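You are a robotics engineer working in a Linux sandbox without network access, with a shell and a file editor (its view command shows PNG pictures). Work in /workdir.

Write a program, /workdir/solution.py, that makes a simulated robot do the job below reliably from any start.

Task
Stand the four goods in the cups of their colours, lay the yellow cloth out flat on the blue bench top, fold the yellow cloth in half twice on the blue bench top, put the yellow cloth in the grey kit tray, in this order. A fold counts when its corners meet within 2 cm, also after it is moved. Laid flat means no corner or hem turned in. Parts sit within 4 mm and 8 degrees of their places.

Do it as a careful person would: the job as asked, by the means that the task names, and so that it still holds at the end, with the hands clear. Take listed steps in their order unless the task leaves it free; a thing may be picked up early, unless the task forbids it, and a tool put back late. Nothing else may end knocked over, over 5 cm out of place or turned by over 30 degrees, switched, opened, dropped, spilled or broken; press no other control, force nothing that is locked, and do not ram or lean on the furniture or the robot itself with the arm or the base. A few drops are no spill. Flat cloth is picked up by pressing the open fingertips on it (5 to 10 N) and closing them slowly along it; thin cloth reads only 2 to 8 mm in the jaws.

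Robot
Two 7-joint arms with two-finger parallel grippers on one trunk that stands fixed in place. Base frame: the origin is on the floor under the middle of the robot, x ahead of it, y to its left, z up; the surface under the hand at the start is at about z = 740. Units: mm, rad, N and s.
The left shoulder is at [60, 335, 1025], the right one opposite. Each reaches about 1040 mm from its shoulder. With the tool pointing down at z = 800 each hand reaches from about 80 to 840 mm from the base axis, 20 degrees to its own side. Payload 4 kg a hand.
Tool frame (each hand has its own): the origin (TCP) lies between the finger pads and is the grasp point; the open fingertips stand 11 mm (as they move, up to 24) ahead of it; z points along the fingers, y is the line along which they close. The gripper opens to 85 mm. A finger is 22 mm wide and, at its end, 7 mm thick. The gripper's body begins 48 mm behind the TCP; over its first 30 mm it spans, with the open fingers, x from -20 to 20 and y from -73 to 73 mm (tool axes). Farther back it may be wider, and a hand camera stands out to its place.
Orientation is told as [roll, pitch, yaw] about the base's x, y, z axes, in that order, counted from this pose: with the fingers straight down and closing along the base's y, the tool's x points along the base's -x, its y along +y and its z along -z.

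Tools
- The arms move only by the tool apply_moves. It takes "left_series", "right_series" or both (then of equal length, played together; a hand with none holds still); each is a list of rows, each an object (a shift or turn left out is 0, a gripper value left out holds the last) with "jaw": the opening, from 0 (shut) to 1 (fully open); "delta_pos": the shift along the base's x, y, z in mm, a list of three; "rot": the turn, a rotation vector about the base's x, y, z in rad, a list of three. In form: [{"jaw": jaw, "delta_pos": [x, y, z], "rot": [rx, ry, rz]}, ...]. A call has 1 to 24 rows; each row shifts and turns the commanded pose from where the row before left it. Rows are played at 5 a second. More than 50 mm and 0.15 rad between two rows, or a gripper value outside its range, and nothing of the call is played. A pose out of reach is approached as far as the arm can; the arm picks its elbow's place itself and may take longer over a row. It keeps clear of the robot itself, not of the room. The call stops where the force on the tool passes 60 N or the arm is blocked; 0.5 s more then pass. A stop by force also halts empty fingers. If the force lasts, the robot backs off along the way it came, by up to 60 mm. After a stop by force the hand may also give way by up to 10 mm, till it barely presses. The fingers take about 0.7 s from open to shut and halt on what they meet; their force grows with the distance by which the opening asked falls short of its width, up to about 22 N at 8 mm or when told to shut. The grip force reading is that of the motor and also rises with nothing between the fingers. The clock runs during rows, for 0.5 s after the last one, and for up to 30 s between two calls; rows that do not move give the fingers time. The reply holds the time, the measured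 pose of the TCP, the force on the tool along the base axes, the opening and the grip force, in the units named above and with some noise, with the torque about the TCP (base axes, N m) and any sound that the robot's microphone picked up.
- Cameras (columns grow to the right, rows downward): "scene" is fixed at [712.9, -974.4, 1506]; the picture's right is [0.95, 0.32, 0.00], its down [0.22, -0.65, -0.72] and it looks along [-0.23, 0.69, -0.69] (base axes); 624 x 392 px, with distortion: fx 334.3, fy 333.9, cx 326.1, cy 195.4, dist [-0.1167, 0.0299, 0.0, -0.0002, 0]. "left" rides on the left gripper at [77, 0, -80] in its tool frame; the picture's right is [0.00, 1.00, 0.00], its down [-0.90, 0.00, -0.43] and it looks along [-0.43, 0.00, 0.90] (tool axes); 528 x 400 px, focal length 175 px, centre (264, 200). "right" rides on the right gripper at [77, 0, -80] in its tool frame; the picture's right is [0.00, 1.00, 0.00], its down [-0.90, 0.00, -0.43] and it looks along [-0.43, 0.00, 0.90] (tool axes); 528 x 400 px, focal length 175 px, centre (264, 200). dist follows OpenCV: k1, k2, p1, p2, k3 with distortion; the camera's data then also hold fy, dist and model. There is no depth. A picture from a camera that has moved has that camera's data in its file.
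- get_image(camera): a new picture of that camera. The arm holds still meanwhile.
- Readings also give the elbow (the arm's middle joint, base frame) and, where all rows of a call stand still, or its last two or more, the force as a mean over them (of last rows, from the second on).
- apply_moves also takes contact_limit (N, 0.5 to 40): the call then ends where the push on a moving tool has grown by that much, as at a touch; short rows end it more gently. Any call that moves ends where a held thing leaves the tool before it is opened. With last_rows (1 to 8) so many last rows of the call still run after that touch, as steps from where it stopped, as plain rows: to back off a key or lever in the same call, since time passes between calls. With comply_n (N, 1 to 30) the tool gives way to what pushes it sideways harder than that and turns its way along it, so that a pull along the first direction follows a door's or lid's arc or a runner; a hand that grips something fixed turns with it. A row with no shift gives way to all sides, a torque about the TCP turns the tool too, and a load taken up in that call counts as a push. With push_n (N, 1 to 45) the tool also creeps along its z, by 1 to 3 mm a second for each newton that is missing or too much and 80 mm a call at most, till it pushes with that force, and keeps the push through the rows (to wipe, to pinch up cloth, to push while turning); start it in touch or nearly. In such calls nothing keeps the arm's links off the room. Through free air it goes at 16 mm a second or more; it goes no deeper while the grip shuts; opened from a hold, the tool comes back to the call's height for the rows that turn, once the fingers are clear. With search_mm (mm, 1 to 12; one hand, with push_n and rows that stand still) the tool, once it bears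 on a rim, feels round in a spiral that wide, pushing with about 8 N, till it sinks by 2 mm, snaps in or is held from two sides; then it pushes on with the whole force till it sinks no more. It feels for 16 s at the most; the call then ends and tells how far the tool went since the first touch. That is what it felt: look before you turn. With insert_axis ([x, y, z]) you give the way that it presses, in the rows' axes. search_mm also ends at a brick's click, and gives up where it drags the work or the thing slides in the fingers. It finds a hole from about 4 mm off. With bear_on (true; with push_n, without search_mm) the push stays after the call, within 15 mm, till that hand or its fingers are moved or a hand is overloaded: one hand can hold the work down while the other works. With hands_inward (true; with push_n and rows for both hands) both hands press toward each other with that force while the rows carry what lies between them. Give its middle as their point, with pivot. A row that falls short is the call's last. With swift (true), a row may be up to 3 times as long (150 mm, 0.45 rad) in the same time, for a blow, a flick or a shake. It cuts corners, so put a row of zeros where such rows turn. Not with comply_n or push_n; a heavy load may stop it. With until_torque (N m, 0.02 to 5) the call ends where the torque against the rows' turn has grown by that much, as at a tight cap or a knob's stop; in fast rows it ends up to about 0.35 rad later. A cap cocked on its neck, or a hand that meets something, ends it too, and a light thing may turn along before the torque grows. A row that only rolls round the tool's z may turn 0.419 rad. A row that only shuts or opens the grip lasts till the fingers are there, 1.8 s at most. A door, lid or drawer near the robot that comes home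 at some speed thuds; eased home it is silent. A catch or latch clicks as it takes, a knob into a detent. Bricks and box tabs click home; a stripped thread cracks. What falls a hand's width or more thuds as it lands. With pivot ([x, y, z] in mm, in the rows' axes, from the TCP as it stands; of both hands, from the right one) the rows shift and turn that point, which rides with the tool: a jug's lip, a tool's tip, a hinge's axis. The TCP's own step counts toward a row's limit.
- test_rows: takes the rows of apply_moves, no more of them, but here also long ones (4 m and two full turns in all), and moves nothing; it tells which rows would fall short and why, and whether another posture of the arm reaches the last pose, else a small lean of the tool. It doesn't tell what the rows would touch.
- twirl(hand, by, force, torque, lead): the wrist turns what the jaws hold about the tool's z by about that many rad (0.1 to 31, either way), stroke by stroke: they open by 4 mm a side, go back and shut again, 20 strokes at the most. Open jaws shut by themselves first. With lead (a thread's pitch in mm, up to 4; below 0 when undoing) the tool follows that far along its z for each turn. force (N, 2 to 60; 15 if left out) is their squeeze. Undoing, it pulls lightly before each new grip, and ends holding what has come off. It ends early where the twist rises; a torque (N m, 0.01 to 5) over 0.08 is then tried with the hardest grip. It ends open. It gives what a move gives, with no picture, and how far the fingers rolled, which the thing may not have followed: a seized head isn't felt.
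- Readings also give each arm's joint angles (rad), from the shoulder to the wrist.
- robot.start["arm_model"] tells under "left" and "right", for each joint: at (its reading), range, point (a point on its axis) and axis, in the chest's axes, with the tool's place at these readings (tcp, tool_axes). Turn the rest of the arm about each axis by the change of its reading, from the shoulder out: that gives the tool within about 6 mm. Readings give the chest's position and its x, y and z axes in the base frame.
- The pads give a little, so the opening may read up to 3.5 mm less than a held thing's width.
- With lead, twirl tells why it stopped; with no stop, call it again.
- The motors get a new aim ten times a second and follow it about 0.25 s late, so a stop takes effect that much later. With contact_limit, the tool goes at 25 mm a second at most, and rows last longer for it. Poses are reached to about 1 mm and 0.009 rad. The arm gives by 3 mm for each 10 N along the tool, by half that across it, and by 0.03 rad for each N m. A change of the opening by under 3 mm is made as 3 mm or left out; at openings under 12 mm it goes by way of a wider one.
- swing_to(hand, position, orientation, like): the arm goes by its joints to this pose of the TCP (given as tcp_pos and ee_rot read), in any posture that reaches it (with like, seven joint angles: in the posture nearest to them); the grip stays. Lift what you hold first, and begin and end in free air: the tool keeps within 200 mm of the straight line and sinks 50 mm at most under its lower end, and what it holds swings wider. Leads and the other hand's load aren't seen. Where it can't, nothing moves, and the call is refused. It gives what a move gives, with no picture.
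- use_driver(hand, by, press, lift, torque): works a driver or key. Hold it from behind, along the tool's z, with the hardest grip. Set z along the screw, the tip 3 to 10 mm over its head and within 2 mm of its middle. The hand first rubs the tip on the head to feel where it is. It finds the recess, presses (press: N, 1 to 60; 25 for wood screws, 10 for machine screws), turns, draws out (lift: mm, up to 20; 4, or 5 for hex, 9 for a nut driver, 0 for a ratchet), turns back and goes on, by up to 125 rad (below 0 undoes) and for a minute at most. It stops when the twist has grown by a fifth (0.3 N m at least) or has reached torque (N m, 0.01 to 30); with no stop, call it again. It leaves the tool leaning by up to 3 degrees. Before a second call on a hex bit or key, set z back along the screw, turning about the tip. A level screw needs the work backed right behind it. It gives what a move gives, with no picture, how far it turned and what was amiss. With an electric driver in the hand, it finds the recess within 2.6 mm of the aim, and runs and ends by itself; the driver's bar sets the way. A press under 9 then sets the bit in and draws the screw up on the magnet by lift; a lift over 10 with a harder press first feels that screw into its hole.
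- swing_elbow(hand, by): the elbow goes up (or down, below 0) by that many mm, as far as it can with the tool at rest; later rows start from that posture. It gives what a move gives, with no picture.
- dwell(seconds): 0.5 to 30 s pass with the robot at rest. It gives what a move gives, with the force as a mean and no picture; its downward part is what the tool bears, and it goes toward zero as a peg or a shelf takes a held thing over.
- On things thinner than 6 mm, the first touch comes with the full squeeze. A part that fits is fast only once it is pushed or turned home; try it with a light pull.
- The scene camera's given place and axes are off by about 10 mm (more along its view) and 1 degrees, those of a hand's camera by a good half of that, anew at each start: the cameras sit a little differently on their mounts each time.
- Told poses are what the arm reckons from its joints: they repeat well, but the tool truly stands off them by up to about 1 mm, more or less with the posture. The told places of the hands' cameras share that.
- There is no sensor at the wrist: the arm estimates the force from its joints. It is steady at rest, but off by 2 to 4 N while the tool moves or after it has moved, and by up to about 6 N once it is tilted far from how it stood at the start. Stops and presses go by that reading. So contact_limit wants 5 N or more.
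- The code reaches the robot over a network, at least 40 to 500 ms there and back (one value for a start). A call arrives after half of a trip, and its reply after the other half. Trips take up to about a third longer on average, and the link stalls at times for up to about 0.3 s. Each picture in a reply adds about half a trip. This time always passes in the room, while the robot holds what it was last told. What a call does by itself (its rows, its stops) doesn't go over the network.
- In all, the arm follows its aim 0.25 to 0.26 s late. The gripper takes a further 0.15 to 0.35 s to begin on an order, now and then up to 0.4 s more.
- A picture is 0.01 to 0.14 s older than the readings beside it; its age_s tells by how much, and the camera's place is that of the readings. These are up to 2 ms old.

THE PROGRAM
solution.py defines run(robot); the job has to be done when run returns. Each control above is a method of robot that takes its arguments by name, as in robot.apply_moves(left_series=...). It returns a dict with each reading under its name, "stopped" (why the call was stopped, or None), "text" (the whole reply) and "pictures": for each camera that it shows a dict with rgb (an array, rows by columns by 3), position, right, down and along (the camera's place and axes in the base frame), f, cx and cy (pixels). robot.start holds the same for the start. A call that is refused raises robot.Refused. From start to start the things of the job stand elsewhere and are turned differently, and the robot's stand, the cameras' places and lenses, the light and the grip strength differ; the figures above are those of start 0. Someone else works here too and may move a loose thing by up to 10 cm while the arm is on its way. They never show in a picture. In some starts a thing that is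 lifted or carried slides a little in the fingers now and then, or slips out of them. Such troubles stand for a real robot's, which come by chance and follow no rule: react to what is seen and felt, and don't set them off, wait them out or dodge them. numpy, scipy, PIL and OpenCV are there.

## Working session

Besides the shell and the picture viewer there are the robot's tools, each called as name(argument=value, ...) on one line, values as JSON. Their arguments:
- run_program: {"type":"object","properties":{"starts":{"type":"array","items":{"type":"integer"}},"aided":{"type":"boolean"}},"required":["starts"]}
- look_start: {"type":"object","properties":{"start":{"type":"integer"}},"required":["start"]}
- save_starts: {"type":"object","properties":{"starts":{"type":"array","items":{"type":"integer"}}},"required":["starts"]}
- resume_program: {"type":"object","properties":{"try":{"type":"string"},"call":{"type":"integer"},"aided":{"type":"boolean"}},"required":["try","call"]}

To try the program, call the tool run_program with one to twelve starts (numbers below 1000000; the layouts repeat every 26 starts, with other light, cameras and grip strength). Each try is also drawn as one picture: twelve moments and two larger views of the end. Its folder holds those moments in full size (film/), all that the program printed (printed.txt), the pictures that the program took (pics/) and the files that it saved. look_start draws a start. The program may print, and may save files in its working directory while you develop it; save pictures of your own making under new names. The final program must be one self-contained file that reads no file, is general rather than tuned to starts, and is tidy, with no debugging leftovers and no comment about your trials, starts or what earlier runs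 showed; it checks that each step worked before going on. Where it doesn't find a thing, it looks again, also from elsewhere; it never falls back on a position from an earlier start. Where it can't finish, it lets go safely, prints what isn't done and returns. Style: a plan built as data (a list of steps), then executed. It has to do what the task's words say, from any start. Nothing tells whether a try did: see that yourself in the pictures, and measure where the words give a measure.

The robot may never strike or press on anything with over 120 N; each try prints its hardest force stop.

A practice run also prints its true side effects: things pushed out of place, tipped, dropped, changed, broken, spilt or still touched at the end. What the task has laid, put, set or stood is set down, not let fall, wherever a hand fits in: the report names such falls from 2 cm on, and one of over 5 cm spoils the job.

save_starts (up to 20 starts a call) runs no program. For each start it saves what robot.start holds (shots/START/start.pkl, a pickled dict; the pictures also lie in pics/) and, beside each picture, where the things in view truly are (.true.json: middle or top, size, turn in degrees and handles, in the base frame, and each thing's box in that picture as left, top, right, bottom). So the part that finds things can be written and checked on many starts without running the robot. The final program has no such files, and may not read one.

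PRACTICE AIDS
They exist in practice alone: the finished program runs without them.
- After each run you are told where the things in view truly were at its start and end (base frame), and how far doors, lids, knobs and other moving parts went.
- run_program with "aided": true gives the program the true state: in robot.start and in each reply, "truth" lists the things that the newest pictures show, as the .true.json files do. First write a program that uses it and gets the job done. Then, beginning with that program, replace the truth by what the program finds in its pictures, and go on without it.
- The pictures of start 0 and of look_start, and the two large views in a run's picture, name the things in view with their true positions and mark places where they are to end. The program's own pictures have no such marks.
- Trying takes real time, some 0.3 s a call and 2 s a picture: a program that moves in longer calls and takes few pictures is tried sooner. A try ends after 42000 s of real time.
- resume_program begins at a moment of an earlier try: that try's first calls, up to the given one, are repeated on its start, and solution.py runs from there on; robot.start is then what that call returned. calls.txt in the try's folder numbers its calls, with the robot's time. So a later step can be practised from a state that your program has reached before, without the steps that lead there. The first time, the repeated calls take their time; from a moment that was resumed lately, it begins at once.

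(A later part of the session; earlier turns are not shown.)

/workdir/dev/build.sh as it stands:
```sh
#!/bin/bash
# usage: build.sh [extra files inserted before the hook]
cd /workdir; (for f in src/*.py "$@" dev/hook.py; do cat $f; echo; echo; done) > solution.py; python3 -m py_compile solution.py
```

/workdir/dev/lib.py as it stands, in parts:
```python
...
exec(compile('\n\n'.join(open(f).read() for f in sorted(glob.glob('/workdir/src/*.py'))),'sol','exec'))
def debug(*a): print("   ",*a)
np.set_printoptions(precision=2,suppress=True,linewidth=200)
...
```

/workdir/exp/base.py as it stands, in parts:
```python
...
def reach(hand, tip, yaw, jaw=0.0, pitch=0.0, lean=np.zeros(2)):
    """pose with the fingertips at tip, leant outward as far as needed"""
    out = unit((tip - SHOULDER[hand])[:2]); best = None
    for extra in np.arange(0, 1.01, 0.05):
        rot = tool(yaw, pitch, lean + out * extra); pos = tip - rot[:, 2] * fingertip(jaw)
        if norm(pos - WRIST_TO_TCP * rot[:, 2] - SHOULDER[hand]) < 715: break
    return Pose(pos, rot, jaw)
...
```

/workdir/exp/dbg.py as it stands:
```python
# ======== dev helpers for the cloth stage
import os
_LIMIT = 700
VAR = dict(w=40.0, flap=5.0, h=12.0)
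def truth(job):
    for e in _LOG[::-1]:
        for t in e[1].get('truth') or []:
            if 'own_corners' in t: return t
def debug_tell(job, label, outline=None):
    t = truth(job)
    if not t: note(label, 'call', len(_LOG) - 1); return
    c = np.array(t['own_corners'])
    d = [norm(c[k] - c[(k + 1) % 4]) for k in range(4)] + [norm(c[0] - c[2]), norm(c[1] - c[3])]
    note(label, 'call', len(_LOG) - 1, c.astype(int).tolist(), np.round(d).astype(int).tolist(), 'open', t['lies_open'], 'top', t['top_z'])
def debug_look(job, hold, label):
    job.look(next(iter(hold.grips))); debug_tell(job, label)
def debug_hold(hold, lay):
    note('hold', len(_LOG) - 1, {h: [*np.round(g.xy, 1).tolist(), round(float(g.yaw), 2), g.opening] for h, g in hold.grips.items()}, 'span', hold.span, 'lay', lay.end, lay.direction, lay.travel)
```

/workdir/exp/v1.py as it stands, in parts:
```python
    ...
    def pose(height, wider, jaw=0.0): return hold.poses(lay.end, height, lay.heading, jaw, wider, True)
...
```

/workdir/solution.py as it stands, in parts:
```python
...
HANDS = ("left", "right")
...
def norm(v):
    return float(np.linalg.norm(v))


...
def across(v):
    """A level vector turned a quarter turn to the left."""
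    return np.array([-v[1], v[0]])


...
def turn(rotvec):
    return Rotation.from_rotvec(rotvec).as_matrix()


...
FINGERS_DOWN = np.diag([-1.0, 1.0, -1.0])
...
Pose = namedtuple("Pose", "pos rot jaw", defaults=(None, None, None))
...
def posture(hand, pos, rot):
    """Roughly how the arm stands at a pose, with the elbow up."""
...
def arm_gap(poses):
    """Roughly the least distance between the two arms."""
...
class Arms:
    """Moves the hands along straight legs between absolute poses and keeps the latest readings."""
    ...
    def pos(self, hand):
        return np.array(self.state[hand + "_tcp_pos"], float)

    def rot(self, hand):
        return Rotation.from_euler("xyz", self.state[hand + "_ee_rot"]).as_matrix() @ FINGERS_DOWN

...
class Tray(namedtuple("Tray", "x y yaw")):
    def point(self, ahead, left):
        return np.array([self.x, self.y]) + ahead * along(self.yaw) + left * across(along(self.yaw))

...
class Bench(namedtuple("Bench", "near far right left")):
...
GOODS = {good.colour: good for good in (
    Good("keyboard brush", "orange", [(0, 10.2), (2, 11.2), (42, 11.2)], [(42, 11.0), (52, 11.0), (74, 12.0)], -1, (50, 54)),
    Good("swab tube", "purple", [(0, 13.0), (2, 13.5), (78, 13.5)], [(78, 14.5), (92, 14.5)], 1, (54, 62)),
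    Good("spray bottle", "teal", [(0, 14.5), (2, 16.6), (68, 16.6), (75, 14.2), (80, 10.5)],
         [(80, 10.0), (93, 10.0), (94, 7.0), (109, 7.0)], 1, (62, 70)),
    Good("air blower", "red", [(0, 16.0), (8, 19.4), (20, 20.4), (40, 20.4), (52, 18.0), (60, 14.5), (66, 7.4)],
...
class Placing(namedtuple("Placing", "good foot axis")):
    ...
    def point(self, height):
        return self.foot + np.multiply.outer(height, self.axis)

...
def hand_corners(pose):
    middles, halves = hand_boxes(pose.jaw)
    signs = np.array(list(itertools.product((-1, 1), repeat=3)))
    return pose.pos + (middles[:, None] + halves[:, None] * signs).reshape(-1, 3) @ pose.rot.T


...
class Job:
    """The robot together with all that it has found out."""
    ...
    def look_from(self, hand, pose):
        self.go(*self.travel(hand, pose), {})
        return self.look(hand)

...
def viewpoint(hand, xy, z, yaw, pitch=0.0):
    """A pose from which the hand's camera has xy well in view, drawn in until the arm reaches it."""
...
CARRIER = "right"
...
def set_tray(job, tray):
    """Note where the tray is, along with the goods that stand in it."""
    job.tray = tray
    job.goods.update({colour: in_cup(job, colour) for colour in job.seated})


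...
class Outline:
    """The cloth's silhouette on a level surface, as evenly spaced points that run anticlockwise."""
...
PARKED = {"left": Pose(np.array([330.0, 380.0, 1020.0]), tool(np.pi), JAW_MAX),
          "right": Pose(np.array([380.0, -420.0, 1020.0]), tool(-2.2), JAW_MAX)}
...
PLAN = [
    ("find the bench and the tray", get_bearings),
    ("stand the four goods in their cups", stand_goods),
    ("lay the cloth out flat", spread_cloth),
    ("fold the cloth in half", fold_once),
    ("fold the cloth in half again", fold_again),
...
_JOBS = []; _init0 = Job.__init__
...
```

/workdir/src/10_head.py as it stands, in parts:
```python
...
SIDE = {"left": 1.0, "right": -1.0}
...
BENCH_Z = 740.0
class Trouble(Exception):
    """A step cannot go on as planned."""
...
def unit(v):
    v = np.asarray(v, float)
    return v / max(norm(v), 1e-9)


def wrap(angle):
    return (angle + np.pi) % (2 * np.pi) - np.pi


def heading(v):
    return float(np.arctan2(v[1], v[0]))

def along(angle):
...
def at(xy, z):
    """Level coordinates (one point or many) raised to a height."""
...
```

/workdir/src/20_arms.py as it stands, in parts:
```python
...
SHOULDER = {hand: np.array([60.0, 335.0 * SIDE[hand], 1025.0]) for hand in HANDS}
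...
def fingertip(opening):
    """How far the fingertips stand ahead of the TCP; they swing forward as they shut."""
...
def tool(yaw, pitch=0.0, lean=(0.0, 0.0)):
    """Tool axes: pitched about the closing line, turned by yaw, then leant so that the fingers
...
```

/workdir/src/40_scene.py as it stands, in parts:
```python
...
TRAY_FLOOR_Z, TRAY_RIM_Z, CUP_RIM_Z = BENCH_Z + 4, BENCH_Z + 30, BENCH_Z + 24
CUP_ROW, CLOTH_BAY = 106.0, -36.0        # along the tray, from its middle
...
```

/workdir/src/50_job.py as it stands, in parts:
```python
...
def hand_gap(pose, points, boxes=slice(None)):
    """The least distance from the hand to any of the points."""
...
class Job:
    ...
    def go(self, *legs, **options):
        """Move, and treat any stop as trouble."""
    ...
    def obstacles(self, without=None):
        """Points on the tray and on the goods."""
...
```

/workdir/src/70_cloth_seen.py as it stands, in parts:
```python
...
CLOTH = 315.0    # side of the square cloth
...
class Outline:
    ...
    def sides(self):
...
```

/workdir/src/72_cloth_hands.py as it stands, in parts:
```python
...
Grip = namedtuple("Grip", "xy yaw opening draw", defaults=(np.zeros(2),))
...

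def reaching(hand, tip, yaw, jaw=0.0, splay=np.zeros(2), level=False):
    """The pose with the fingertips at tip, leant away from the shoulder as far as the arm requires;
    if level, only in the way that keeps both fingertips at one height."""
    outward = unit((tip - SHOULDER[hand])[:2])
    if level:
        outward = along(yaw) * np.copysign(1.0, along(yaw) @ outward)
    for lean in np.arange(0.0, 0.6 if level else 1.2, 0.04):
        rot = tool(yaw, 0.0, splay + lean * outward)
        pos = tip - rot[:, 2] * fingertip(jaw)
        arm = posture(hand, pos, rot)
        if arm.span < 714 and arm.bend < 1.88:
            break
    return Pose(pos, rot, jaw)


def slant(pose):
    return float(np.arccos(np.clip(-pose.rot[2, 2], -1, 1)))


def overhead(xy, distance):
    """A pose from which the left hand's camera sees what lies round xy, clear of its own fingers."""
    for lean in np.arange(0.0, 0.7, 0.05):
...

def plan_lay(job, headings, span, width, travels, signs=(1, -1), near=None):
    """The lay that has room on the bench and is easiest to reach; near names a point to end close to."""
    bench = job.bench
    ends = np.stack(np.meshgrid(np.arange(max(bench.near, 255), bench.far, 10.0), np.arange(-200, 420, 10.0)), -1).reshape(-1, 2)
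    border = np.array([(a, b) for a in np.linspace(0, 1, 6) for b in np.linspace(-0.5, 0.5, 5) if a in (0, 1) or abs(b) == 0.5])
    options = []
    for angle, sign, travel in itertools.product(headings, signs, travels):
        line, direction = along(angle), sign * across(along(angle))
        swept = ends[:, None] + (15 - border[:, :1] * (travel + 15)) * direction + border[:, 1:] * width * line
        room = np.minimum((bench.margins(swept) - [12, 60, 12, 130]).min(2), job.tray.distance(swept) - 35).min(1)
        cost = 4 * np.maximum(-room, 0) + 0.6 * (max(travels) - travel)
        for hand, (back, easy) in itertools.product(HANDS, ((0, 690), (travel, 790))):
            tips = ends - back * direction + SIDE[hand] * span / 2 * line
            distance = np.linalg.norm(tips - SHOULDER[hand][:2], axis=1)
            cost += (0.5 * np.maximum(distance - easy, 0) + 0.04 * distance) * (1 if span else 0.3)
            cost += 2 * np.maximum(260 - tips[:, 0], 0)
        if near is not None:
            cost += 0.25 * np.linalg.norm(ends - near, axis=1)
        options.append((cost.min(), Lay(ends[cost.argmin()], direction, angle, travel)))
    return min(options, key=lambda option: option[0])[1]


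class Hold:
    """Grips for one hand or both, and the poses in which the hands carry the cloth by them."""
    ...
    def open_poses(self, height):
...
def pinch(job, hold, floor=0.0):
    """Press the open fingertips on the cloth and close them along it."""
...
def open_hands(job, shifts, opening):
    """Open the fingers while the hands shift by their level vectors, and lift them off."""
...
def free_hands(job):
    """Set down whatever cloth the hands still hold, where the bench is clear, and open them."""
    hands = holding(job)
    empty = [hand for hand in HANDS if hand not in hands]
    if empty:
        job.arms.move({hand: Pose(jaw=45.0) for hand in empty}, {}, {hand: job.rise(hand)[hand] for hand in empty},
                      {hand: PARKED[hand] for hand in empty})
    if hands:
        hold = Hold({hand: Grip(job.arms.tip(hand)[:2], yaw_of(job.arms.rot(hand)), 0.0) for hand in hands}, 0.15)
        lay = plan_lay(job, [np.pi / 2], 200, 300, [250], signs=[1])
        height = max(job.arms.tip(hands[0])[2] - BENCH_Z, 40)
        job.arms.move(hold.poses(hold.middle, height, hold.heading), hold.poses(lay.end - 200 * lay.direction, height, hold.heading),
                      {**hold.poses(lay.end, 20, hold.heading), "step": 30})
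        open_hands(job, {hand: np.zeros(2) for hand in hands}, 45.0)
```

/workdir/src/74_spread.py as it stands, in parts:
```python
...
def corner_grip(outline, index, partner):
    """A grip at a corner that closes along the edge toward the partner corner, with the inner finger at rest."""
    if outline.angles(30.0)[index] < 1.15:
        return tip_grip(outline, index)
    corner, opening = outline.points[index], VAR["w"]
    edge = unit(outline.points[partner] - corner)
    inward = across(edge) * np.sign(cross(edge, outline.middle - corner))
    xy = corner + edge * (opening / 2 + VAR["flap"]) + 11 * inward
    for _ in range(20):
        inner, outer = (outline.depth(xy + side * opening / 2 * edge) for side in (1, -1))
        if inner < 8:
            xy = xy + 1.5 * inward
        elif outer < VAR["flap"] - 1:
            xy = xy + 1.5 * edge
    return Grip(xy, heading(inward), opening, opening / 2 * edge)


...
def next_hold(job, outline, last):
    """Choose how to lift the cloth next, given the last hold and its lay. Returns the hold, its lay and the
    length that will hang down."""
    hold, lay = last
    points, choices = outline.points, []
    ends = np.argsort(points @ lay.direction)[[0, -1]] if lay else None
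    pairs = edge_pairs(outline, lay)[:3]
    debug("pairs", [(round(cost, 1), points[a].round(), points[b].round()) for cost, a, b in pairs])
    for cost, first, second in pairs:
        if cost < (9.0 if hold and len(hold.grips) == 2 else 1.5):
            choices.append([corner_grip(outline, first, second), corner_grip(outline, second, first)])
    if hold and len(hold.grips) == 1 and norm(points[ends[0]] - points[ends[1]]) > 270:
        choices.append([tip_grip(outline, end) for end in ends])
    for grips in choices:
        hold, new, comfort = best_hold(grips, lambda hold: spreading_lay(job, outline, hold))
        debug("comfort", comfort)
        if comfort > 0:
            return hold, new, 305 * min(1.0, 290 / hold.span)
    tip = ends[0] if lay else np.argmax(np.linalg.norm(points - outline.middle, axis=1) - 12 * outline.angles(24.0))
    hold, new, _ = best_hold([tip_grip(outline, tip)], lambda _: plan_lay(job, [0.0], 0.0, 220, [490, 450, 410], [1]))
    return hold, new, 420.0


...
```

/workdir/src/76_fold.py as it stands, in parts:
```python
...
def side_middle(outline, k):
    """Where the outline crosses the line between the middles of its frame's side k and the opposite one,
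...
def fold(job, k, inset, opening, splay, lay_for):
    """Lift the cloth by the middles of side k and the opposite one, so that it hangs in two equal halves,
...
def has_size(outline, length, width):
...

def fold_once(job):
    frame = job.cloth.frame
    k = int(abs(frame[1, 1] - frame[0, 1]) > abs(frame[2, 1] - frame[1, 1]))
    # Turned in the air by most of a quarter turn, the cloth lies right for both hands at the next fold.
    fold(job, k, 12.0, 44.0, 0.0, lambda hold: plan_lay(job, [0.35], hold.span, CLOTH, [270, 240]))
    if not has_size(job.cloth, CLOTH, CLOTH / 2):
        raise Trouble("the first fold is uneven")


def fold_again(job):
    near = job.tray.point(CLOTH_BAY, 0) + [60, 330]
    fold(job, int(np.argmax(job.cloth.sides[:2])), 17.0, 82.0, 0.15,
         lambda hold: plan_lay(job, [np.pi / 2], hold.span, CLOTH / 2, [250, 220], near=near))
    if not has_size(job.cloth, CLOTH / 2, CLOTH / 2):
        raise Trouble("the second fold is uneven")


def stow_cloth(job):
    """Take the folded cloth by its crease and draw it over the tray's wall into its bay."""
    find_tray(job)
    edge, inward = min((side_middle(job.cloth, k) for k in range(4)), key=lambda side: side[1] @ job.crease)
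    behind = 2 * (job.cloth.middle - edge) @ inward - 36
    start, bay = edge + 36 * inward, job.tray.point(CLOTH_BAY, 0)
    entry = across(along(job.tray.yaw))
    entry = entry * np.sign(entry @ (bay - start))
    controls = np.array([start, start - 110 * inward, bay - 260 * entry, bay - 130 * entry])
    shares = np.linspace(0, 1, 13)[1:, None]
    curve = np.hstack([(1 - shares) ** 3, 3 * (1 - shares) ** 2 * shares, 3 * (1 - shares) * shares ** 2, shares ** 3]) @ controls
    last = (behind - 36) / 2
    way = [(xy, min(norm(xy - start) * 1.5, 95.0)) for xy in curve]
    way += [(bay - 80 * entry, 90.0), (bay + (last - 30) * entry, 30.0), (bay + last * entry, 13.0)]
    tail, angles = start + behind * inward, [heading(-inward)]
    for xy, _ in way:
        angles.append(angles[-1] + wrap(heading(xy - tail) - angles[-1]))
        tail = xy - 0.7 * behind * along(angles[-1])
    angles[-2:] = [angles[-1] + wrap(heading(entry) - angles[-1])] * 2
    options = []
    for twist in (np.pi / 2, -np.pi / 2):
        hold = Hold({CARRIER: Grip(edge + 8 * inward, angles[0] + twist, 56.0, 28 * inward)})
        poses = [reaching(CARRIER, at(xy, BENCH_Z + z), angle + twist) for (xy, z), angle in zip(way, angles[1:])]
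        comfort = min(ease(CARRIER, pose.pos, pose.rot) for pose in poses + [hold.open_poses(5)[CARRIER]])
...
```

View /workdir/view/a.png

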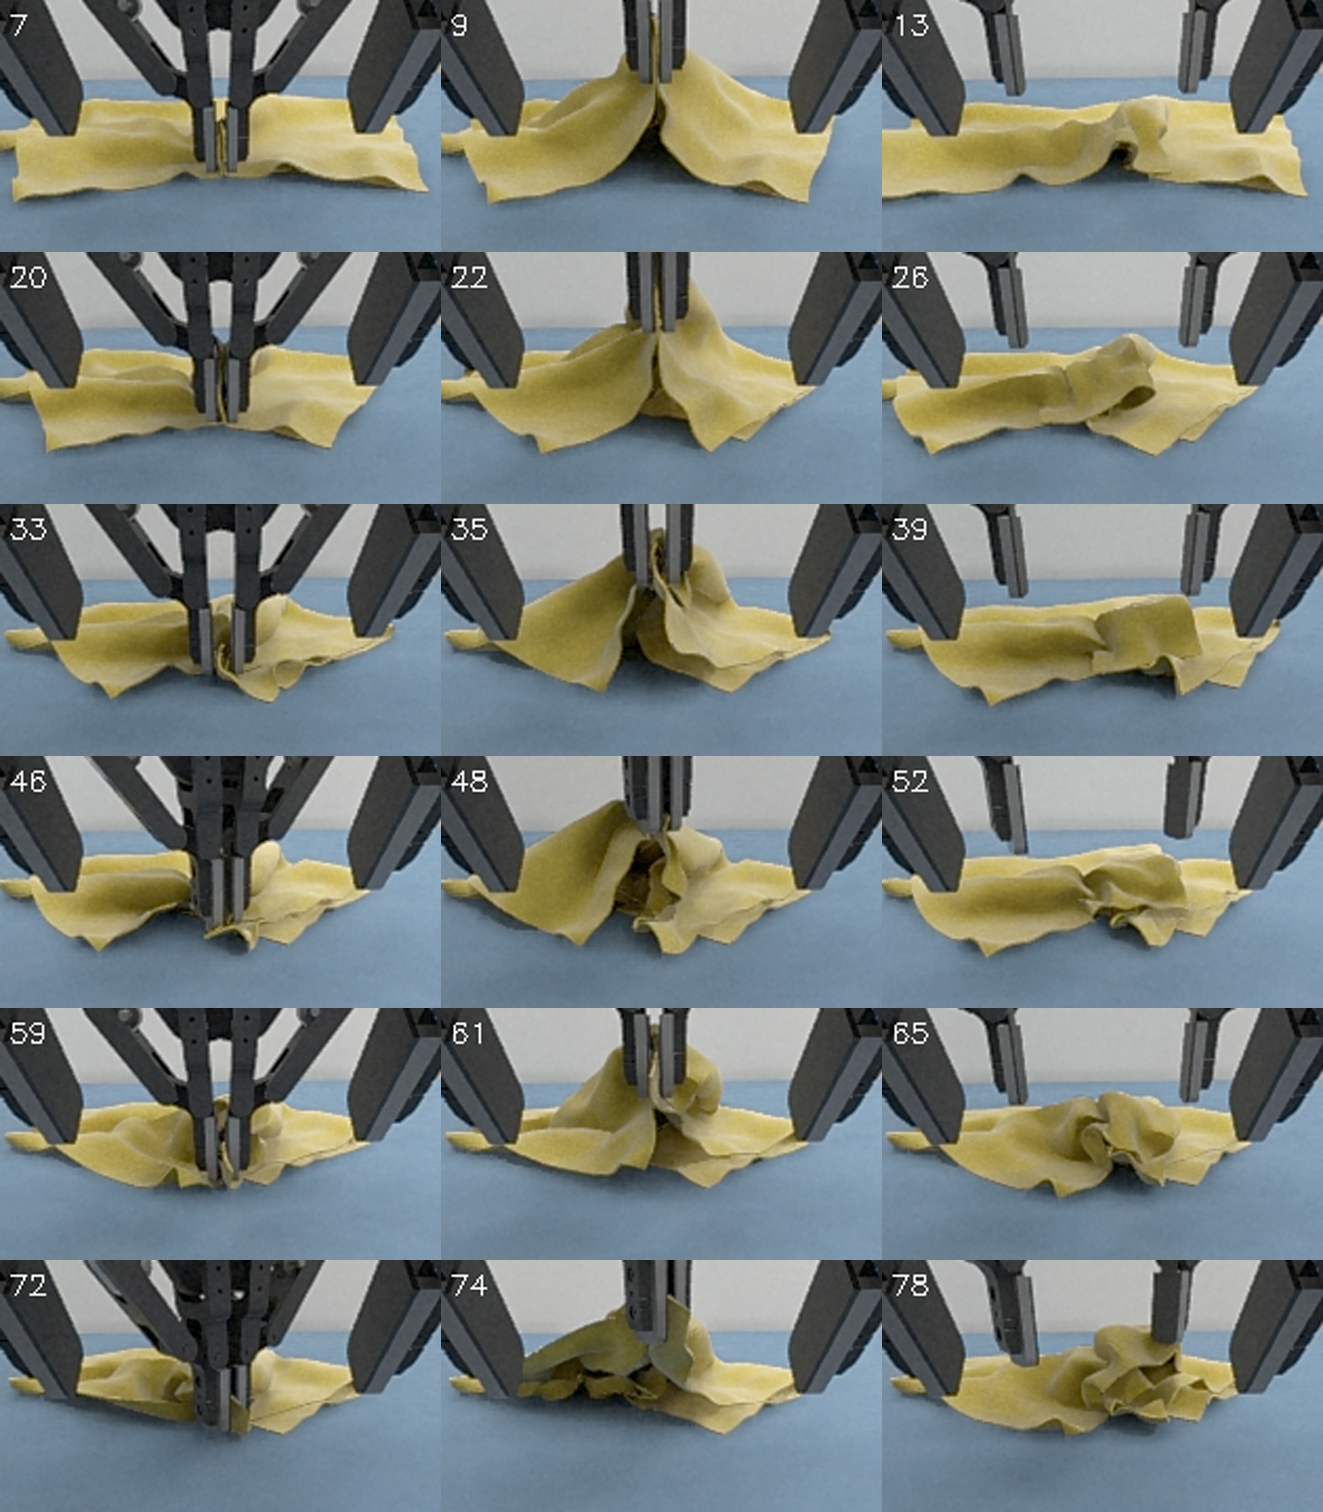

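```bash
cd /workdir; sed -i 's/^def debug(\*a): print("   ",\*a)/def debug(*a): print("   ",*a)\nVAR=dict(w=40.0,flap=5.0,h=12.0)/' dev/lib.py; sed -i '/^VAR=/d' dev/t_policy.py; python3 dev/t_policy.py 2>&1 | grep -v pairs | cut -c1-150
cat > dev/mock.py <<'E'
# kinematic dry run of the cloth stage with scripted outlines: catches code errors, reports reach and arm gaps
import sys,os; os.chdir('/tmp'); src=open('/workdir/solution.py').read(); exec(compile(src,'solution.py','exec'))
def poly(P):
    P=np.array(P,float); return Outline(np.concatenate([np.linspace(a,b,60,endpoint=False) for a,b in zip(P,np.roll(P,-1,0))]))
def rect(c,d,l,w): return poly([c+d*a*l/2+across(d)*b*w/2 for a,b in ((-1,-1),(1,-1),(1,1),(-1,1))])
class R:
    class Refused(Exception): pass
    def __init__(s):
        s.p={h:PARKED[h].pos.copy() for h in HANDS}; s.r={h:PARKED[h].rot.copy() for h in HANDS}; s.w={h:85.0 for h in HANDS}; s.start=s.read(); s.worst={}; s.rows=0
    def read(s):
        d={'stopped':None,'t':0}
        for h in HANDS:
            d[h+'_tcp_pos']=s.p[h].tolist(); d[h+'_ee_rot']=Rotation.from_matrix(s.r[h]@FINGERS_DOWN).as_euler('xyz'); d[h+'_gripper_width']=max(s.w[h],3)
            d[h+'_joint angles']=[0]*6+[posture(h,s.p[h],s.r[h]).roll]; d[h+'_contact_force']=[0,0,0]
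        return d
    def apply_moves(s,**k):
        n=len(k.get('left_series') or k['right_series']); assert n<=24
        for i in range(n):
            s.rows+=1
            for h in HANDS:
                if h+'_series' in k:
                    row=k[h+'_series'][i]; assert norm(row['delta_pos'])<=50 and norm(row['rot'])<=0.15
                    s.p[h]=s.p[h]+row['delta_pos']; s.r[h]=turn(row['rot'])@s.r[h]; s.w[h]=row.get('jaw',s.w[h]/85)*85
                a=posture(h,s.p[h],s.r[h])
                for key,v in (('span',735-a.span),('near',a.span-250),('bend',2.1-a.bend),('roll',3.05-abs(a.roll)),('low',hand_corners(Pose(s.p[h],s.r[h],s.w[h]))[:,2].min()-740)): s.worst[h[0]+key]=min(s.worst.get(h[0]+key,999),v)
            s.worst['gap']=min(s.worst.get('gap',999),arm_gap({h:Pose(s.p[h],s.r[h]) for h in HANDS}))
        return s.read()
def debug(*a): pass
def note(*a): pass
def debug_look(*a): pass
def debug_tell(*a): pass
LAST=[]
def debug_hold(hold,lay):
    print('    ',{k:round(float(v),2) for k,v in rob.worst.items() if v<(0.15 if k[1:] in('bend','roll') else 12 if k[1:]!='low' else -1)},rob.rows); rob.worst.clear()
    LAST.append((hold,lay)); print('  hold',round(hold.heading,2),round(hold.span),'lay',lay.end,lay.direction,lay.travel)
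def trace_cloth(view,level=0):
    if not LAST: return poly(np.array([(-80,-60),(60,-80),(70,30),(20,140),(-70,50)])+job.cloth_place),True
    hold,lay=LAST[-1]; d=lay.direction; n=across(d); e=lay.end
    if len(hold.grips)==1: return poly([e+20*d,e-250*d+80*n,e-400*d,e-250*d-80*n]),True
    if hold.span>330: return poly([e+200*n,e-220*d,e-200*n]),True
    if STEP==fold_once: return rect(e-60*d,d,157,315),True
    if STEP in(fold_again,stow_cloth): return rect(e-45*d,d,157,157),True
    return rect(e-146*d,d,315,315),True
def find_tray(job): job.look_from('right',viewpoint('right',job.tray.point(53,0),1000,0.3,0.1))
Job.look=lambda s,h:None
for near,by,tray in ((216,-55,None),(420,95,None),(420,-55,None),(216,95,None),(317,50,Tray(366,-108,-3.04))):
    rob=R(); job=Job.__new__(Job); job.robot=rob; job.arms=Arms(rob); job.bench=Bench(near,near+578,by-549,by+549); job.tray=tray or Tray(near+199,by-290,0.0)
    job.goods={}; job.seated=set(GOODS); set_tray(job,job.tray); job.cloth_place=np.array([near+240.,by+230]); LAST.clear(); _JOBS[:]=[job]; print(job.bench)
    for title,STEP in [p[:2] for p in PLAN[2:]]: STEP(job)
    debug_hold(*LAST[-1])
E
python3 dev/mock.py 2>&1 | cut -c1-170
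```

```text
010_start0 [ 266.51  845.62 -606.    494.03] [ 465.21 -345.05   -0.  ]
   [396.51 290.  ] [-0.  1.] 490 0.04
   [296.51   0.  ] [-1.  0.] 400 0.03
   [686.51   0.  ] [ 1. -0.] 400 0.03
   [436.51 110.  ] [-0.34  0.94] 270 0.04
   [536.51 -10.  ] [ 1. -0.] 250 0.04
heap 0.0 0.0 Lay(end=array([396.51, 290.  ]), direction=array([-0.,  1.]), heading=0.0, travel=490) 0.04
    comfort 13.161347339005442
triangle 182.5402349622832 0.6236866149229212 Lay(end=array([296.51,   0.  ]), direction=array([-1.,  0.]), heading=1.5707963267948966, travel=400) 0.
    comfort 35.737559401256604
flat 149.11655096019427 0.0350743519198351 Lay(end=array([686.51,   0.  ]), direction=array([ 1., -0.]), heading=1.5707963267948966, travel=400) 0.07
010_start1 [ 415.69  993.51 -554.3   543.53] [ 614.75 -294.66   -0.  ]
   [545.69 340.  ] [-0.  1.] 490 0.03
   [445.69  10.  ] [-1.  0.] 370 0.03
   [765.69  10.  ] [ 1. -0.] 340 0.03
   [585.69 280.  ] [-0.34  0.94] 270 0.04
   [685.69  20.  ] [ 1. -0.] 250 0.04
heap 0.0 0.0 Lay(end=array([545.69, 340.  ]), direction=array([-0.,  1.]), heading=0.0, travel=490) 0.03
    comfort 50.180119070563904
triangle 224.83055607269608 0.6885136153576661 Lay(end=array([445.69,  10.  ]), direction=array([-1.,  0.]), heading=1.5707963267948966, travel=370) 0
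    comfort 9.048242852388622
flat 184.86014660718467 0.24229958257694273 Lay(end=array([765.69,  10.  ]), direction=array([ 1., -0.]), heading=1.5707963267948966, travel=340) 0.08
010_start2 [ 314.43  892.88 -553.71  544.16] [ 513.85 -294.29    0.  ]
   [444.43 340.  ] [-0.  1.] 490 0.03
   [344.43  10.  ] [-1.  0.] 400 0.03
   [704.43  10.  ] [ 1. -0.] 370 0.03
   [484.43 160.  ] [-0.34  0.94] 270 0.04
   [584.43  30.  ] [ 1. -0.] 250 0.04
heap 0.0 0.0 Lay(end=array([444.43, 340.  ]), direction=array([-0.,  1.]), heading=0.0, travel=490) 0.04
    comfort 34.72887771767317
triangle 216.84994480998228 2.5665513569407423 Lay(end=array([704.43,  10.  ]), direction=array([ 1., -0.]), heading=1.5707963267948966, travel=370) 0
    comfort 27.203326719599843
flat 177.99226241698918 0.030198624404171204 Lay(end=array([704.43,  10.  ]), direction=array([ 1., -0.]), heading=1.5707963267948966, travel=370) 0.0
010_start7 [ 415.68  994.86 -455.75  645.21] [ 615.05 -195.83   -0.  ]
   [545.68 400.  ] [-0.  1.] 450 0.03
   [445.68 110.  ] [-1.  0.] 400 0.03
   [765.68 110.  ] [ 1. -0.] 340 0.03
   [585.68 280.  ] [-0.34  0.94] 270 0.05
   [685.68  30.  ] [ 1. -0.] 250 0.05
heap 0.0 0.0 Lay(end=array([545.68, 400.  ]), direction=array([-0.,  1.]), heading=0.0, travel=450) 0.03
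    comfort 40.120219456980244
triangle 219.3307020676874 0.9732885928440975 Lay(end=array([445.68, 110.  ]), direction=array([-1.,  0.]), heading=1.5707963267948966, travel=370) 0.
    comfort 14.048390886745317
flat 153.35590730317597 1.9708552886158897 Lay(end=array([445.68, 110.  ]), direction=array([-1.,  0.]), heading=1.5707963267948966, travel=370) 0.05
010_start15 [ 316.69  894.96 -555.83  543.54] [ 515.23 -295.9     0.  ]
   [446.69 340.  ] [-0.  1.] 490 0.03
   [346.69  10.  ] [-1.  0.] 400 0.03
   [706.69  10.  ] [ 1. -0.] 370 0.03
   [486.69 160.  ] [-0.34  0.94] 270 0.05
   [586.69  30.  ] [ 1. -0.] 250 0.04
heap 0.0 0.0 Lay(end=array([446.69, 340.  ]), direction=array([-0.,  1.]), heading=0.0, travel=490) 0.04
    comfort 26.593641567974306
triangle 178.91552247730482 1.6334003380184985 Lay(end=array([346.69,  10.  ]), direction=array([-1.,  0.]), heading=1.5707963267948966, travel=400) 0
    comfort 20.88015784593202
flat 221.0199866381506 1.6842638410653912 Lay(end=array([346.69,  10.  ]), direction=array([-1.,  0.]), heading=1.5707963267948966, travel=400) 0.04
010_start10 [ 216.07  795.26 -553.73  544.23] [ 366.04 -107.51   -1.46]
   [625. 230.] [-0.  1.] 490 0.03
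   [265. 240.] [-1.  0.] 400 0.03
   [665. 240.] [ 1. -0.] 400 0.03
   [405. 350.] [-0.34  0.94] 240 0.04
   [515. 240.] [ 1. -0.] 250 0.04
heap 0.0 0.0 Lay(end=array([625., 230.]), direction=array([-0.,  1.]), heading=0.0, travel=490) 0.04
Bench(near=216, far=794, right=-604, left=494)
     {} 7
  hold 0.0 0 lay [345. 290.] [-0.  1.] 490
     {} 97
  hold 0.0 0 lay [345. 290.] [-0.  1.] 490
     {} 182
  hold 0.0 0 lay [345. 290.] [-0.  1.] 490
     {} 267
  hold 0.0 0 lay [345. 290.] [-0.  1.] 490
     {} 352
  hold 0.0 0 lay [345. 290.] [-0.  1.] 490
     {} 437
  hold 0.0 0 lay [345. 290.] [-0.  1.] 490
     {} 522
  hold 0.0 0 lay [345. 290.] [-0.  1.] 490
     {} 607
  hold 0.0 0 lay [345. 290.] [-0.  1.] 490
     {} 692
  hold 0.0 0 lay [345. 290.] [-0.  1.] 490
     {} 777
  hold 0.0 0 lay [345. 290.] [-0.  1.] 490
     {} 862
  hold 0.0 0 lay [345. 290.] [-0.  1.] 490
     {} 947
  hold 0.0 0 lay [345. 290.] [-0.  1.] 490
     {} 1032
  hold 0.0 0 lay [345. 290.] [-0.  1.] 490
     {} 1117
  hold 0.0 0 lay [345. 290.] [-0.  1.] 490
     {} 1202
  hold 0.0 0 lay [345. 290.] [-0.  1.] 490
     {} 1287
  hold 0.0 0 lay [345. 290.] [-0.  1.] 490
Traceback (most recent call last):
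  File "/workdir/dev/mock.py", line 49, in <module>
    for title,STEP in [p[:2] for p in PLAN[2:]]: STEP(job)
                                                 ~~~~^^^^^
  File "solution.py", line 1724, in spread_cloth
Trouble: the cloth does not lie flat
```

View /workdir/view/a.png

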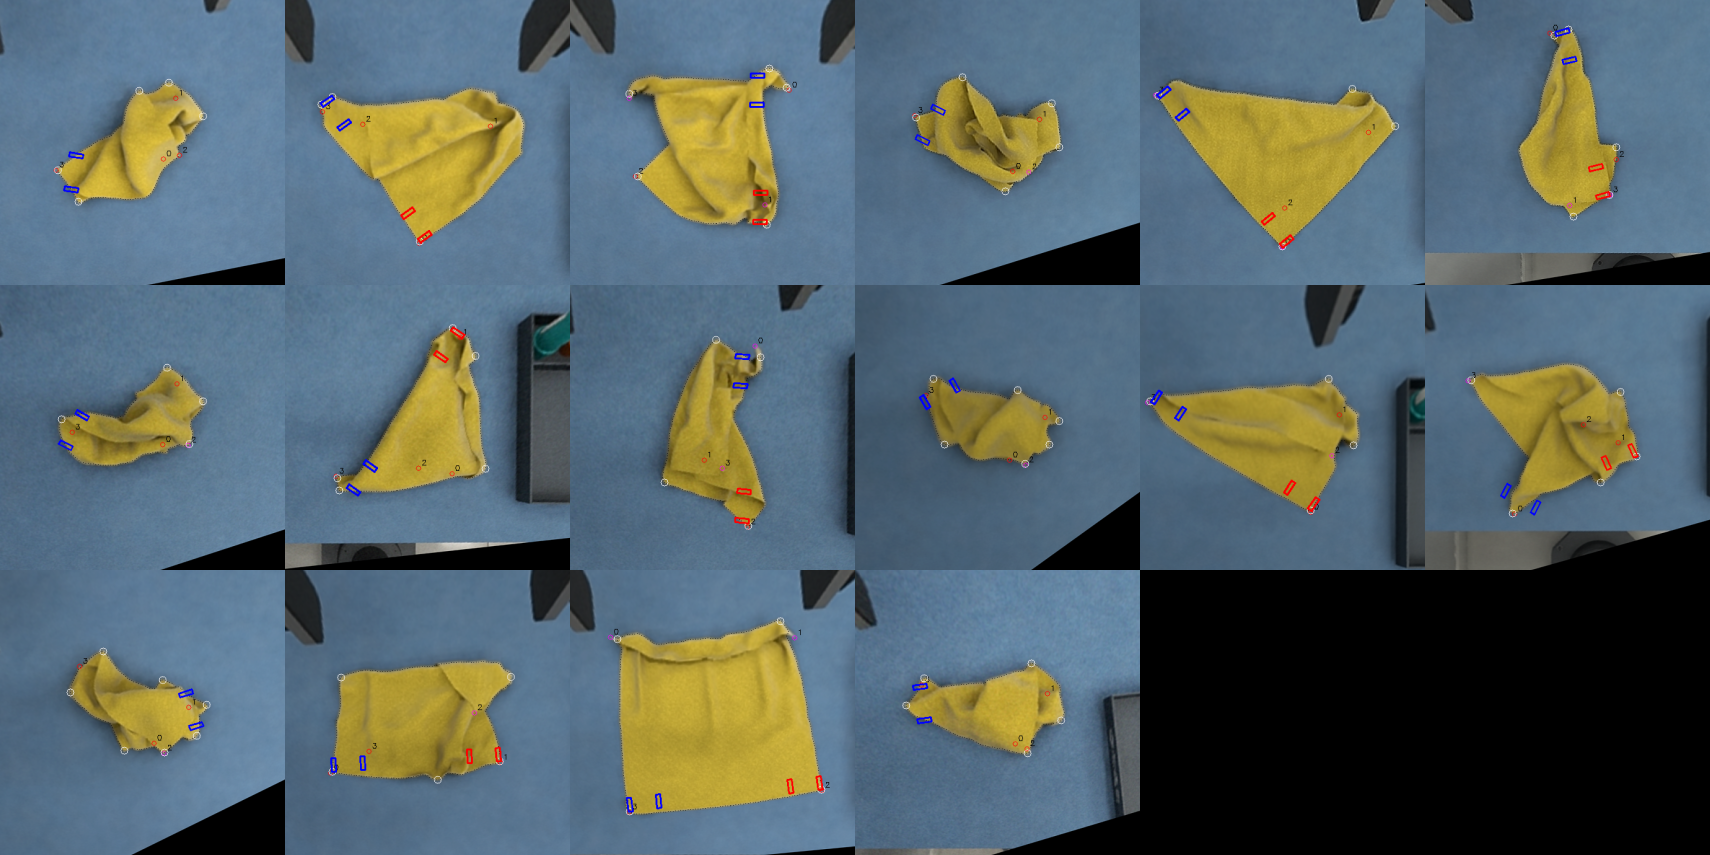

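```bash
cd /workdir; python3 - <<'E'
p='/workdir/src/72_cloth_hands.py'; s=open(p).read()
s=s.replace('''def plan_lay(job, headings, span, width, travels, signs=(1, -1), near=None):
    """The lay that has room on the bench and is easiest to reach; near names a point to end close to."""''','''def plan_lay(job, angle, span, width, travels, signs=(1, -1), wish=None):
    """The lay with this heading that has room on the bench and is easiest to reach. The function wish adds
    costs for the places where it might end."""''')
s=s.replace("for angle, sign, travel in itertools.product(headings, signs, travels):","for sign, travel in itertools.product(signs, travels):")
s=s.replace('''            cost += 2 * np.maximum(260 - tips[:, 0], 0)
        if near is not None:
            cost += 0.25 * np.linalg.norm(ends - near, axis=1)
''','''            cost += 2 * np.maximum(260 - tips[:, 0], 0) + 2 * np.maximum(305 - distance, 0) * (not back)
        if wish:
            cost += wish(ends, direction)
''')
s=s.replace("plan_lay(job, [np.pi / 2], 200","plan_lay(job, np.pi / 2, 200")
open(p,'w').write(s)
p='/workdir/src/74_spread.py'; s=open(p).read()
s=s.replace("plan_lay(job, [np.pi / 2],","plan_lay(job, np.pi / 2,").replace("plan_lay(job, [0.0],","plan_lay(job, 0.0,").replace("outline.angles(30.0)[index] < 1.15","outline.angles(50.0)[index] < 1.2")
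open(p,'w').write(s)
p='/workdir/src/76_fold.py'; s=open(p).read()
a=s.index('def fold_once'); 
s=s[:a]+'''def fold_once(job):
    def handy(ends, direction):
        return sum(np.maximum(np.linalg.norm(ends - 55 * direction - SHOULDER[hand][:2], axis=1) - 690, 0) for hand in HANDS)

    frame = job.cloth.frame
    k = int(abs(frame[1, 1] - frame[0, 1]) > abs(frame[2, 1] - frame[1, 1]))
    # Turned in the air by most of a quarter turn, the cloth lies right for both hands at the next fold.
    fold(job, k, 12.0, 44.0, 0.0, lambda hold: plan_lay(job, 0.35, hold.span, CLOTH, [270, 240], wish=handy))
    if not has_size(job.cloth, CLOTH, CLOTH / 2):
        raise Trouble("the first fold is uneven")


def fold_again(job):
    def by_the_tray(ends, _):
        return 0.4 * np.linalg.norm(ends - job.tray.point(CLOTH_BAY, 0) - [50, 320], axis=1)

    fold(job, int(np.argmax(job.cloth.sides[:2])), 17.0, 82.0, 0.15,
         lambda hold: plan_lay(job, np.pi / 2, hold.span, CLOTH / 2, [250, 220], [1], by_the_tray))
    if not has_size(job.cloth, CLOTH / 2, CLOTH / 2):
        raise Trouble("the second fold is uneven")


def tow_path(start, inward, behind, bay, entry):
    """Places, heights and headings for a hand that tows cloth, of which the length behind trails, in a curve
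    to the tray and over its wall."""
    controls = np.array([start, start - 110 * inward, bay - 260 * entry, bay - 130 * entry])
    shares = np.linspace(0, 1, 13)[1:, None]
    curve = np.hstack([(1 - shares) ** 3, 3 * (1 - shares) ** 2 * shares, 3 * (1 - shares) * shares ** 2, shares ** 3]) @ controls
    last = (behind - 36) / 2
    way = [(xy, min(norm(xy - start) * 1.5, 95.0)) for xy in curve]
    way += [(bay - 80 * entry, 90.0), (bay + (last - 30) * entry, 30.0), (bay + last * entry, 13.0)]
    tail, angles = start + behind * inward, [heading(-inward)]
    for xy, _ in way:
        angles.append(angles[-1] + wrap(heading(xy - tail) - angles[-1]))
        tail = xy - 0.7 * behind * along(angles[-1])
    angles[-2:] = [angles[-1] + wrap(heading(entry) - angles[-1])] * 2
    return [(at(xy, BENCH_Z + z), angle) for (xy, z), angle in zip(way, angles[1:])]


def stow_cloth(job):
    """Take the folded cloth by its crease and draw it over the tray's wall into its bay."""
    job.go({"left": PARKED["left"]})
    find_tray(job)
    edge, inward = min((side_middle(job.cloth, k) for k in range(4)), key=lambda side: side[1] @ job.crease)
    start, bay = edge + 36 * inward, job.tray.point(CLOTH_BAY, 0)
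    behind = 2 * (job.cloth.middle - edge) @ inward - 36
    options = []
    for side, twist in itertools.product((-np.pi / 2, 0, np.pi / 2), (np.pi / 2, -np.pi / 2)):
        entry = along(job.tray.yaw + side)
        hold = Hold({CARRIER: Grip(edge + 8 * inward, heading(-inward) + twist, 56.0, 28 * inward)})
        path = tow_path(start, inward, behind, bay, entry)
        poses = [reaching(CARRIER, tip, angle + twist) for tip, angle in path]
        rolls = [posture(CARRIER, pose.pos, pose.rot).roll for pose in [hold.open_poses(5)[CARRIER]] + poses]
        comfort = min(200 * (2.95 - np.abs(np.unwrap(rolls)).max()), hand_gap(poses[-1], job.obstacles()) - 3, 10)
        detour = np.linalg.norm(np.diff([tip for tip, _ in path], axis=0), axis=1).sum()
        options.append((comfort - 0.1 * detour, hold, poses, entry))
    _, hold, poses, entry = max(options, key=lambda option: option[0])
    debug("comfort", [round(option[0]) for option in options], entry)
    pinch(job, hold, floor=3.0)
    legs = [{CARRIER: pose, "step": 25} for pose in poses]
    job.go(*legs[:4]); debug_look(job, hold, "towing")
    job.go(*legs[4:]); debug_look(job, hold, "towed")
    open_hands(job, {CARRIER: 20 * entry}, 40.0)
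    job.cloth, whole = trace_cloth(job.look_from(CARRIER, viewpoint(CARRIER, bay + [40, 0], 930.0, 0.0)), TRAY_FLOOR_Z + 5)
    debug_tell(job, "stowed", job.cloth)
'''
open(p,'w').write(s)
E
sed -i 's/Tray(366,-108,-3.04)/Tray(366,-108,-1.46)/; s/(317,50,Tray/(216,-5,Tray/; s/^def debug(\*a): pass/def debug(*a):\n    if a[0]=="comfort": print("      ",*a)/' dev/mock.py; dev/build.sh exp/dbg.py exp/v1.py;  sed -i 's/^LAST=\[\]/LAST=[]; is_flat=globals().get("_is_flat",is_flat)/' dev/mock.py; python3 dev/mock.py 2>&1 | cut -c1-170 | head -90
```

```text
Bench(near=216, far=794, right=-604, left=494)
     {} 7
  hold 0.0 0 lay [365. 290.] [-0.  1.] 490
       comfort -5.539300353258574
     {} 97
  hold 0.0 0 lay [365. 290.] [-0.  1.] 490
       comfort -5.539300353258574
     {} 182
  hold 0.0 0 lay [365. 290.] [-0.  1.] 490
       comfort -5.539300353258574
     {} 267
  hold 0.0 0 lay [365. 290.] [-0.  1.] 490
       comfort -5.539300353258574
     {} 352
  hold 0.0 0 lay [365. 290.] [-0.  1.] 490
       comfort -5.539300353258574
     {} 437
  hold 0.0 0 lay [365. 290.] [-0.  1.] 490
       comfort -5.539300353258574
     {} 522
  hold 0.0 0 lay [365. 290.] [-0.  1.] 490
       comfort -5.539300353258574
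     {} 607
  hold 0.0 0 lay [365. 290.] [-0.  1.] 490
       comfort -5.539300353258574
     {} 692
  hold 0.0 0 lay [365. 290.] [-0.  1.] 490
       comfort -5.539300353258574
     {} 777
  hold 0.0 0 lay [365. 290.] [-0.  1.] 490
       comfort -5.539300353258574
     {} 862
  hold 0.0 0 lay [365. 290.] [-0.  1.] 490
       comfort -5.539300353258574
     {} 947
  hold 0.0 0 lay [365. 290.] [-0.  1.] 490
       comfort -5.539300353258574
     {} 1032
  hold 0.0 0 lay [365. 290.] [-0.  1.] 490
       comfort -5.539300353258574
     {} 1117
  hold 0.0 0 lay [365. 290.] [-0.  1.] 490
       comfort -5.539300353258574
     {} 1202
  hold 0.0 0 lay [365. 290.] [-0.  1.] 490
       comfort -5.539300353258574
     {} 1287
  hold 0.0 0 lay [365. 290.] [-0.  1.] 490
Traceback (most recent call last):
  File "/workdir/dev/mock.py", line 50, in <module>
    for title,STEP in [p[:2] for p in PLAN[2:]]: STEP(job)
                                                 ~~~~^^^^^
  File "solution.py", line 1725, in spread_cloth
Trouble: the cloth does not lie flat
```

```bash
cd /workdir; python3 - <<'E'
p='/workdir/src/72_cloth_hands.py'; s=open(p).read()
a=s.index('def reaching'); b=s.index('def slant')
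s=s[:a]+'''def reaching(hand, tip, yaw, jaw=0.0, splay=np.zeros(2), level=False):
    """The pose with the fingertips at tip, leant from or toward the shoulder as far as the arm requires;
    if level, only in the way that keeps both fingertips at one height."""
    outward = unit((tip - SHOULDER[hand])[:2])
    if posture(hand, tip, FINGERS_DOWN).span < 450:
        outward = -outward
    if level:
        outward = along(yaw) * np.copysign(1.0, along(yaw) @ outward)
    poses = []
    for lean in np.arange(0.0, 0.6 if level else 1.2, 0.04):
        rot = tool(yaw, 0.0, splay + lean * outward)
        pose = Pose(tip - rot[:, 2] * fingertip(jaw), rot, jaw)
        arm = posture(hand, pose.pos, rot)
        slack = min(714 - arm.span, arm.span - 290, 200 * (1.88 - arm.bend), 200 * (arm.bend - 0.33))
        if slack > 0:
            return pose
        poses.append((slack - 20 * lean, pose))
    return max(poses, key=lambda option: option[0])[1]


'''+s[b:]
s=s.replace('''        for hand, (back, easy) in itertools.product(HANDS, ((0, 690), (travel, 790))):
            tips = ends - back * direction + SIDE[hand] * span / 2 * line
            distance = np.linalg.norm(tips - SHOULDER[hand][:2], axis=1)
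            cost += (0.5 * np.maximum(distance - easy, 0) + 0.04 * distance) * (1 if span else 0.3)
            cost += 2 * np.maximum(260 - tips[:, 0], 0) + 2 * np.maximum(305 - distance, 0) * (not back)
''','''        for hand, (back, least, most) in itertools.product(HANDS, ((0, 400, 690), (0.8 * travel, 400, 760))):
            tips = ends - back * direction + SIDE[hand] * span / 2 * line
            distance = np.linalg.norm(tips - SHOULDER[hand][:2], axis=1)
            cost += (0.5 * np.maximum(distance - most, 0) + 0.04 * distance) * (1 if span else 0.3)
            cost += 0.7 * np.maximum(least - distance, 0) + 2 * np.maximum(260 - tips[:, 0], 0)
''')
open(p,'w').write(s)
E
dev/build.sh exp/dbg.py exp/v1.py; python3 dev/mock.py 2>&1 | cut -c1-170 | grep -v "^     {} " | head -90
```

```text
Bench(near=216, far=794, right=-604, left=494)
  hold 0.0 0 lay [465. 290.] [-0.  1.] 490
       comfort 38.242537470666825
  hold 1.57 364 lay [715.  20.] [ 1. -0.] 370
       comfort 40.006722758614984
  hold 0.74 225 lay [395.   0.] [-1.  0.] 340
       comfort 41.70673776230109
  hold 1.57 291 lay [475.  10.] [ 0.34 -0.94] 270
       comfort 14.401816477763038
     {'rroll': -0.08} 363
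  hold 1.92 123 lay [425. -20.] [-1.  0.] 250
       comfort [-115, -34, -422, -54, -736, -108] [ 0. -1.]
     {'llow': -7.19, 'rroll': -0.06, 'rlow': -7.13} 574
  hold 1.92 123 lay [425. -20.] [-1.  0.] 250
Bench(near=420, far=998, right=-454, left=644)
  hold 0.0 0 lay [550. 400.] [-0.  1.] 450
       comfort 10.440811215854046
  hold 1.57 364 lay [770. 130.] [ 1. -0.] 340
       comfort 20.78950097559725
     {'lspan': 7.0, 'rspan': 7.0} 188
  hold 0.74 225 lay [450. 110.] [-1.  0.] 400
       comfort 52.39502305741762
     {'lspan': 7.0, 'rspan': 7.47} 283
  hold 1.57 291 lay [590. 230.] [-0.34  0.94] 240
       comfort 10.84349538263574
     {'lspan': 10.94, 'rroll': -0.08} 372
  hold 1.92 123 lay [530.  90.] [-1.  0.] 250
       comfort [-44, -32, -361, -47, -678, -58] [ 0. -1.]
     {'llow': -7.13, 'rroll': -0.02, 'rlow': -7.05} 581
  hold 1.92 123 lay [530.  90.] [-1.  0.] 250
Bench(near=420, far=998, right=-604, left=494)
  hold 0.0 0 lay [550. 290.] [-0.  1.] 490
       comfort 21.718235448246098
  hold 1.57 364 lay [770.   0.] [ 1. -0.] 340
       comfort 10.506808973375708
     {'lspan': 7.0, 'rspan': 7.0} 189
  hold 0.74 225 lay [450.   0.] [-1.  0.] 400
       comfort 37.19166503323996
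     {'lspan': 7.0} 276
  hold 1.57 291 lay [590. 130.] [-0.34  0.94] 270
       comfort 50.57264073980616
     {'lspan': 7.0} 353
  hold 1.92 123 lay [560. -20.] [-1.  0.] 250
       comfort [-102, -34, -418, -51, -737, -109] [ 0. -1.]
     {'llow': -7.13, 'rroll': -0.07, 'rlow': -7.13} 565
  hold 1.92 123 lay [560. -20.] [-1.  0.] 250
Bench(near=216, far=794, right=-454, left=644)
  hold 0.0 0 lay [455. 400.] [-0.  1.] 450
       comfort 21.08873409641686
  hold 1.57 364 lay [715. 130.] [ 1. -0.] 400
       comfort 8.21511373676022
     {'rspan': 7.0} 185
  hold 0.74 225 lay [335. 110.] [-1.  0.] 400
       comfort 44.7060422621786
  hold 1.57 291 lay [475.  20.] [ 0.34 -0.94] 270
       comfort 12.99231779929729
     {'rroll': -0.02} 371
  hold 1.92 123 lay [435. 120.] [-1.  0.] 250
       comfort [-34, -34, -342, -53, -647, -60] [ 0. -1.]
     {'llow': -7.19, 'rroll': -0.06, 'rlow': -7.13} 555
  hold 1.92 123 lay [435. 120.] [-1.  0.] 250
Bench(near=216, far=794, right=-554, left=544)
  hold 0.0 0 lay [625. 230.] [-0.  1.] 490
       comfort 11.250093264260375
  hold 1.57 364 lay [715. 240.] [ 1. -0.] 400
       comfort -12.978169299838049
       comfort -30.553996788726497
     {'rspan': 7.0} 193
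  hold 0.0 0 lay [625. 230.] [-0.  1.] 490
       comfort 11.250093264260375
  hold 1.57 364 lay [715. 240.] [ 1. -0.] 400
       comfort -17.975624371022644
       comfort -30.577348226520645
     {'rspan': 7.0} 369
  hold 0.0 0 lay [625. 230.] [-0.  1.] 490
       comfort 11.250093264260375
  hold 1.57 364 lay [715. 240.] [ 1. -0.] 400
       comfort -17.975624371022644
       comfort -30.577348226520645
     {'rspan': 7.0} 545
  hold 0.0 0 lay [625. 230.] [-0.  1.] 490
       comfort 11.250093264260375
  hold 1.57 364 lay [715. 240.] [ 1. -0.] 400
       comfort -17.975624371022644
       comfort -30.577348226520645
     {'rspan': 7.0} 720
  hold 0.0 0 lay [625. 230.] [-0.  1.] 490
       comfort 11.250093264260375
  hold 1.57 364 lay [715. 240.] [ 1. -0.] 400
       comfort -17.975624371022644
```

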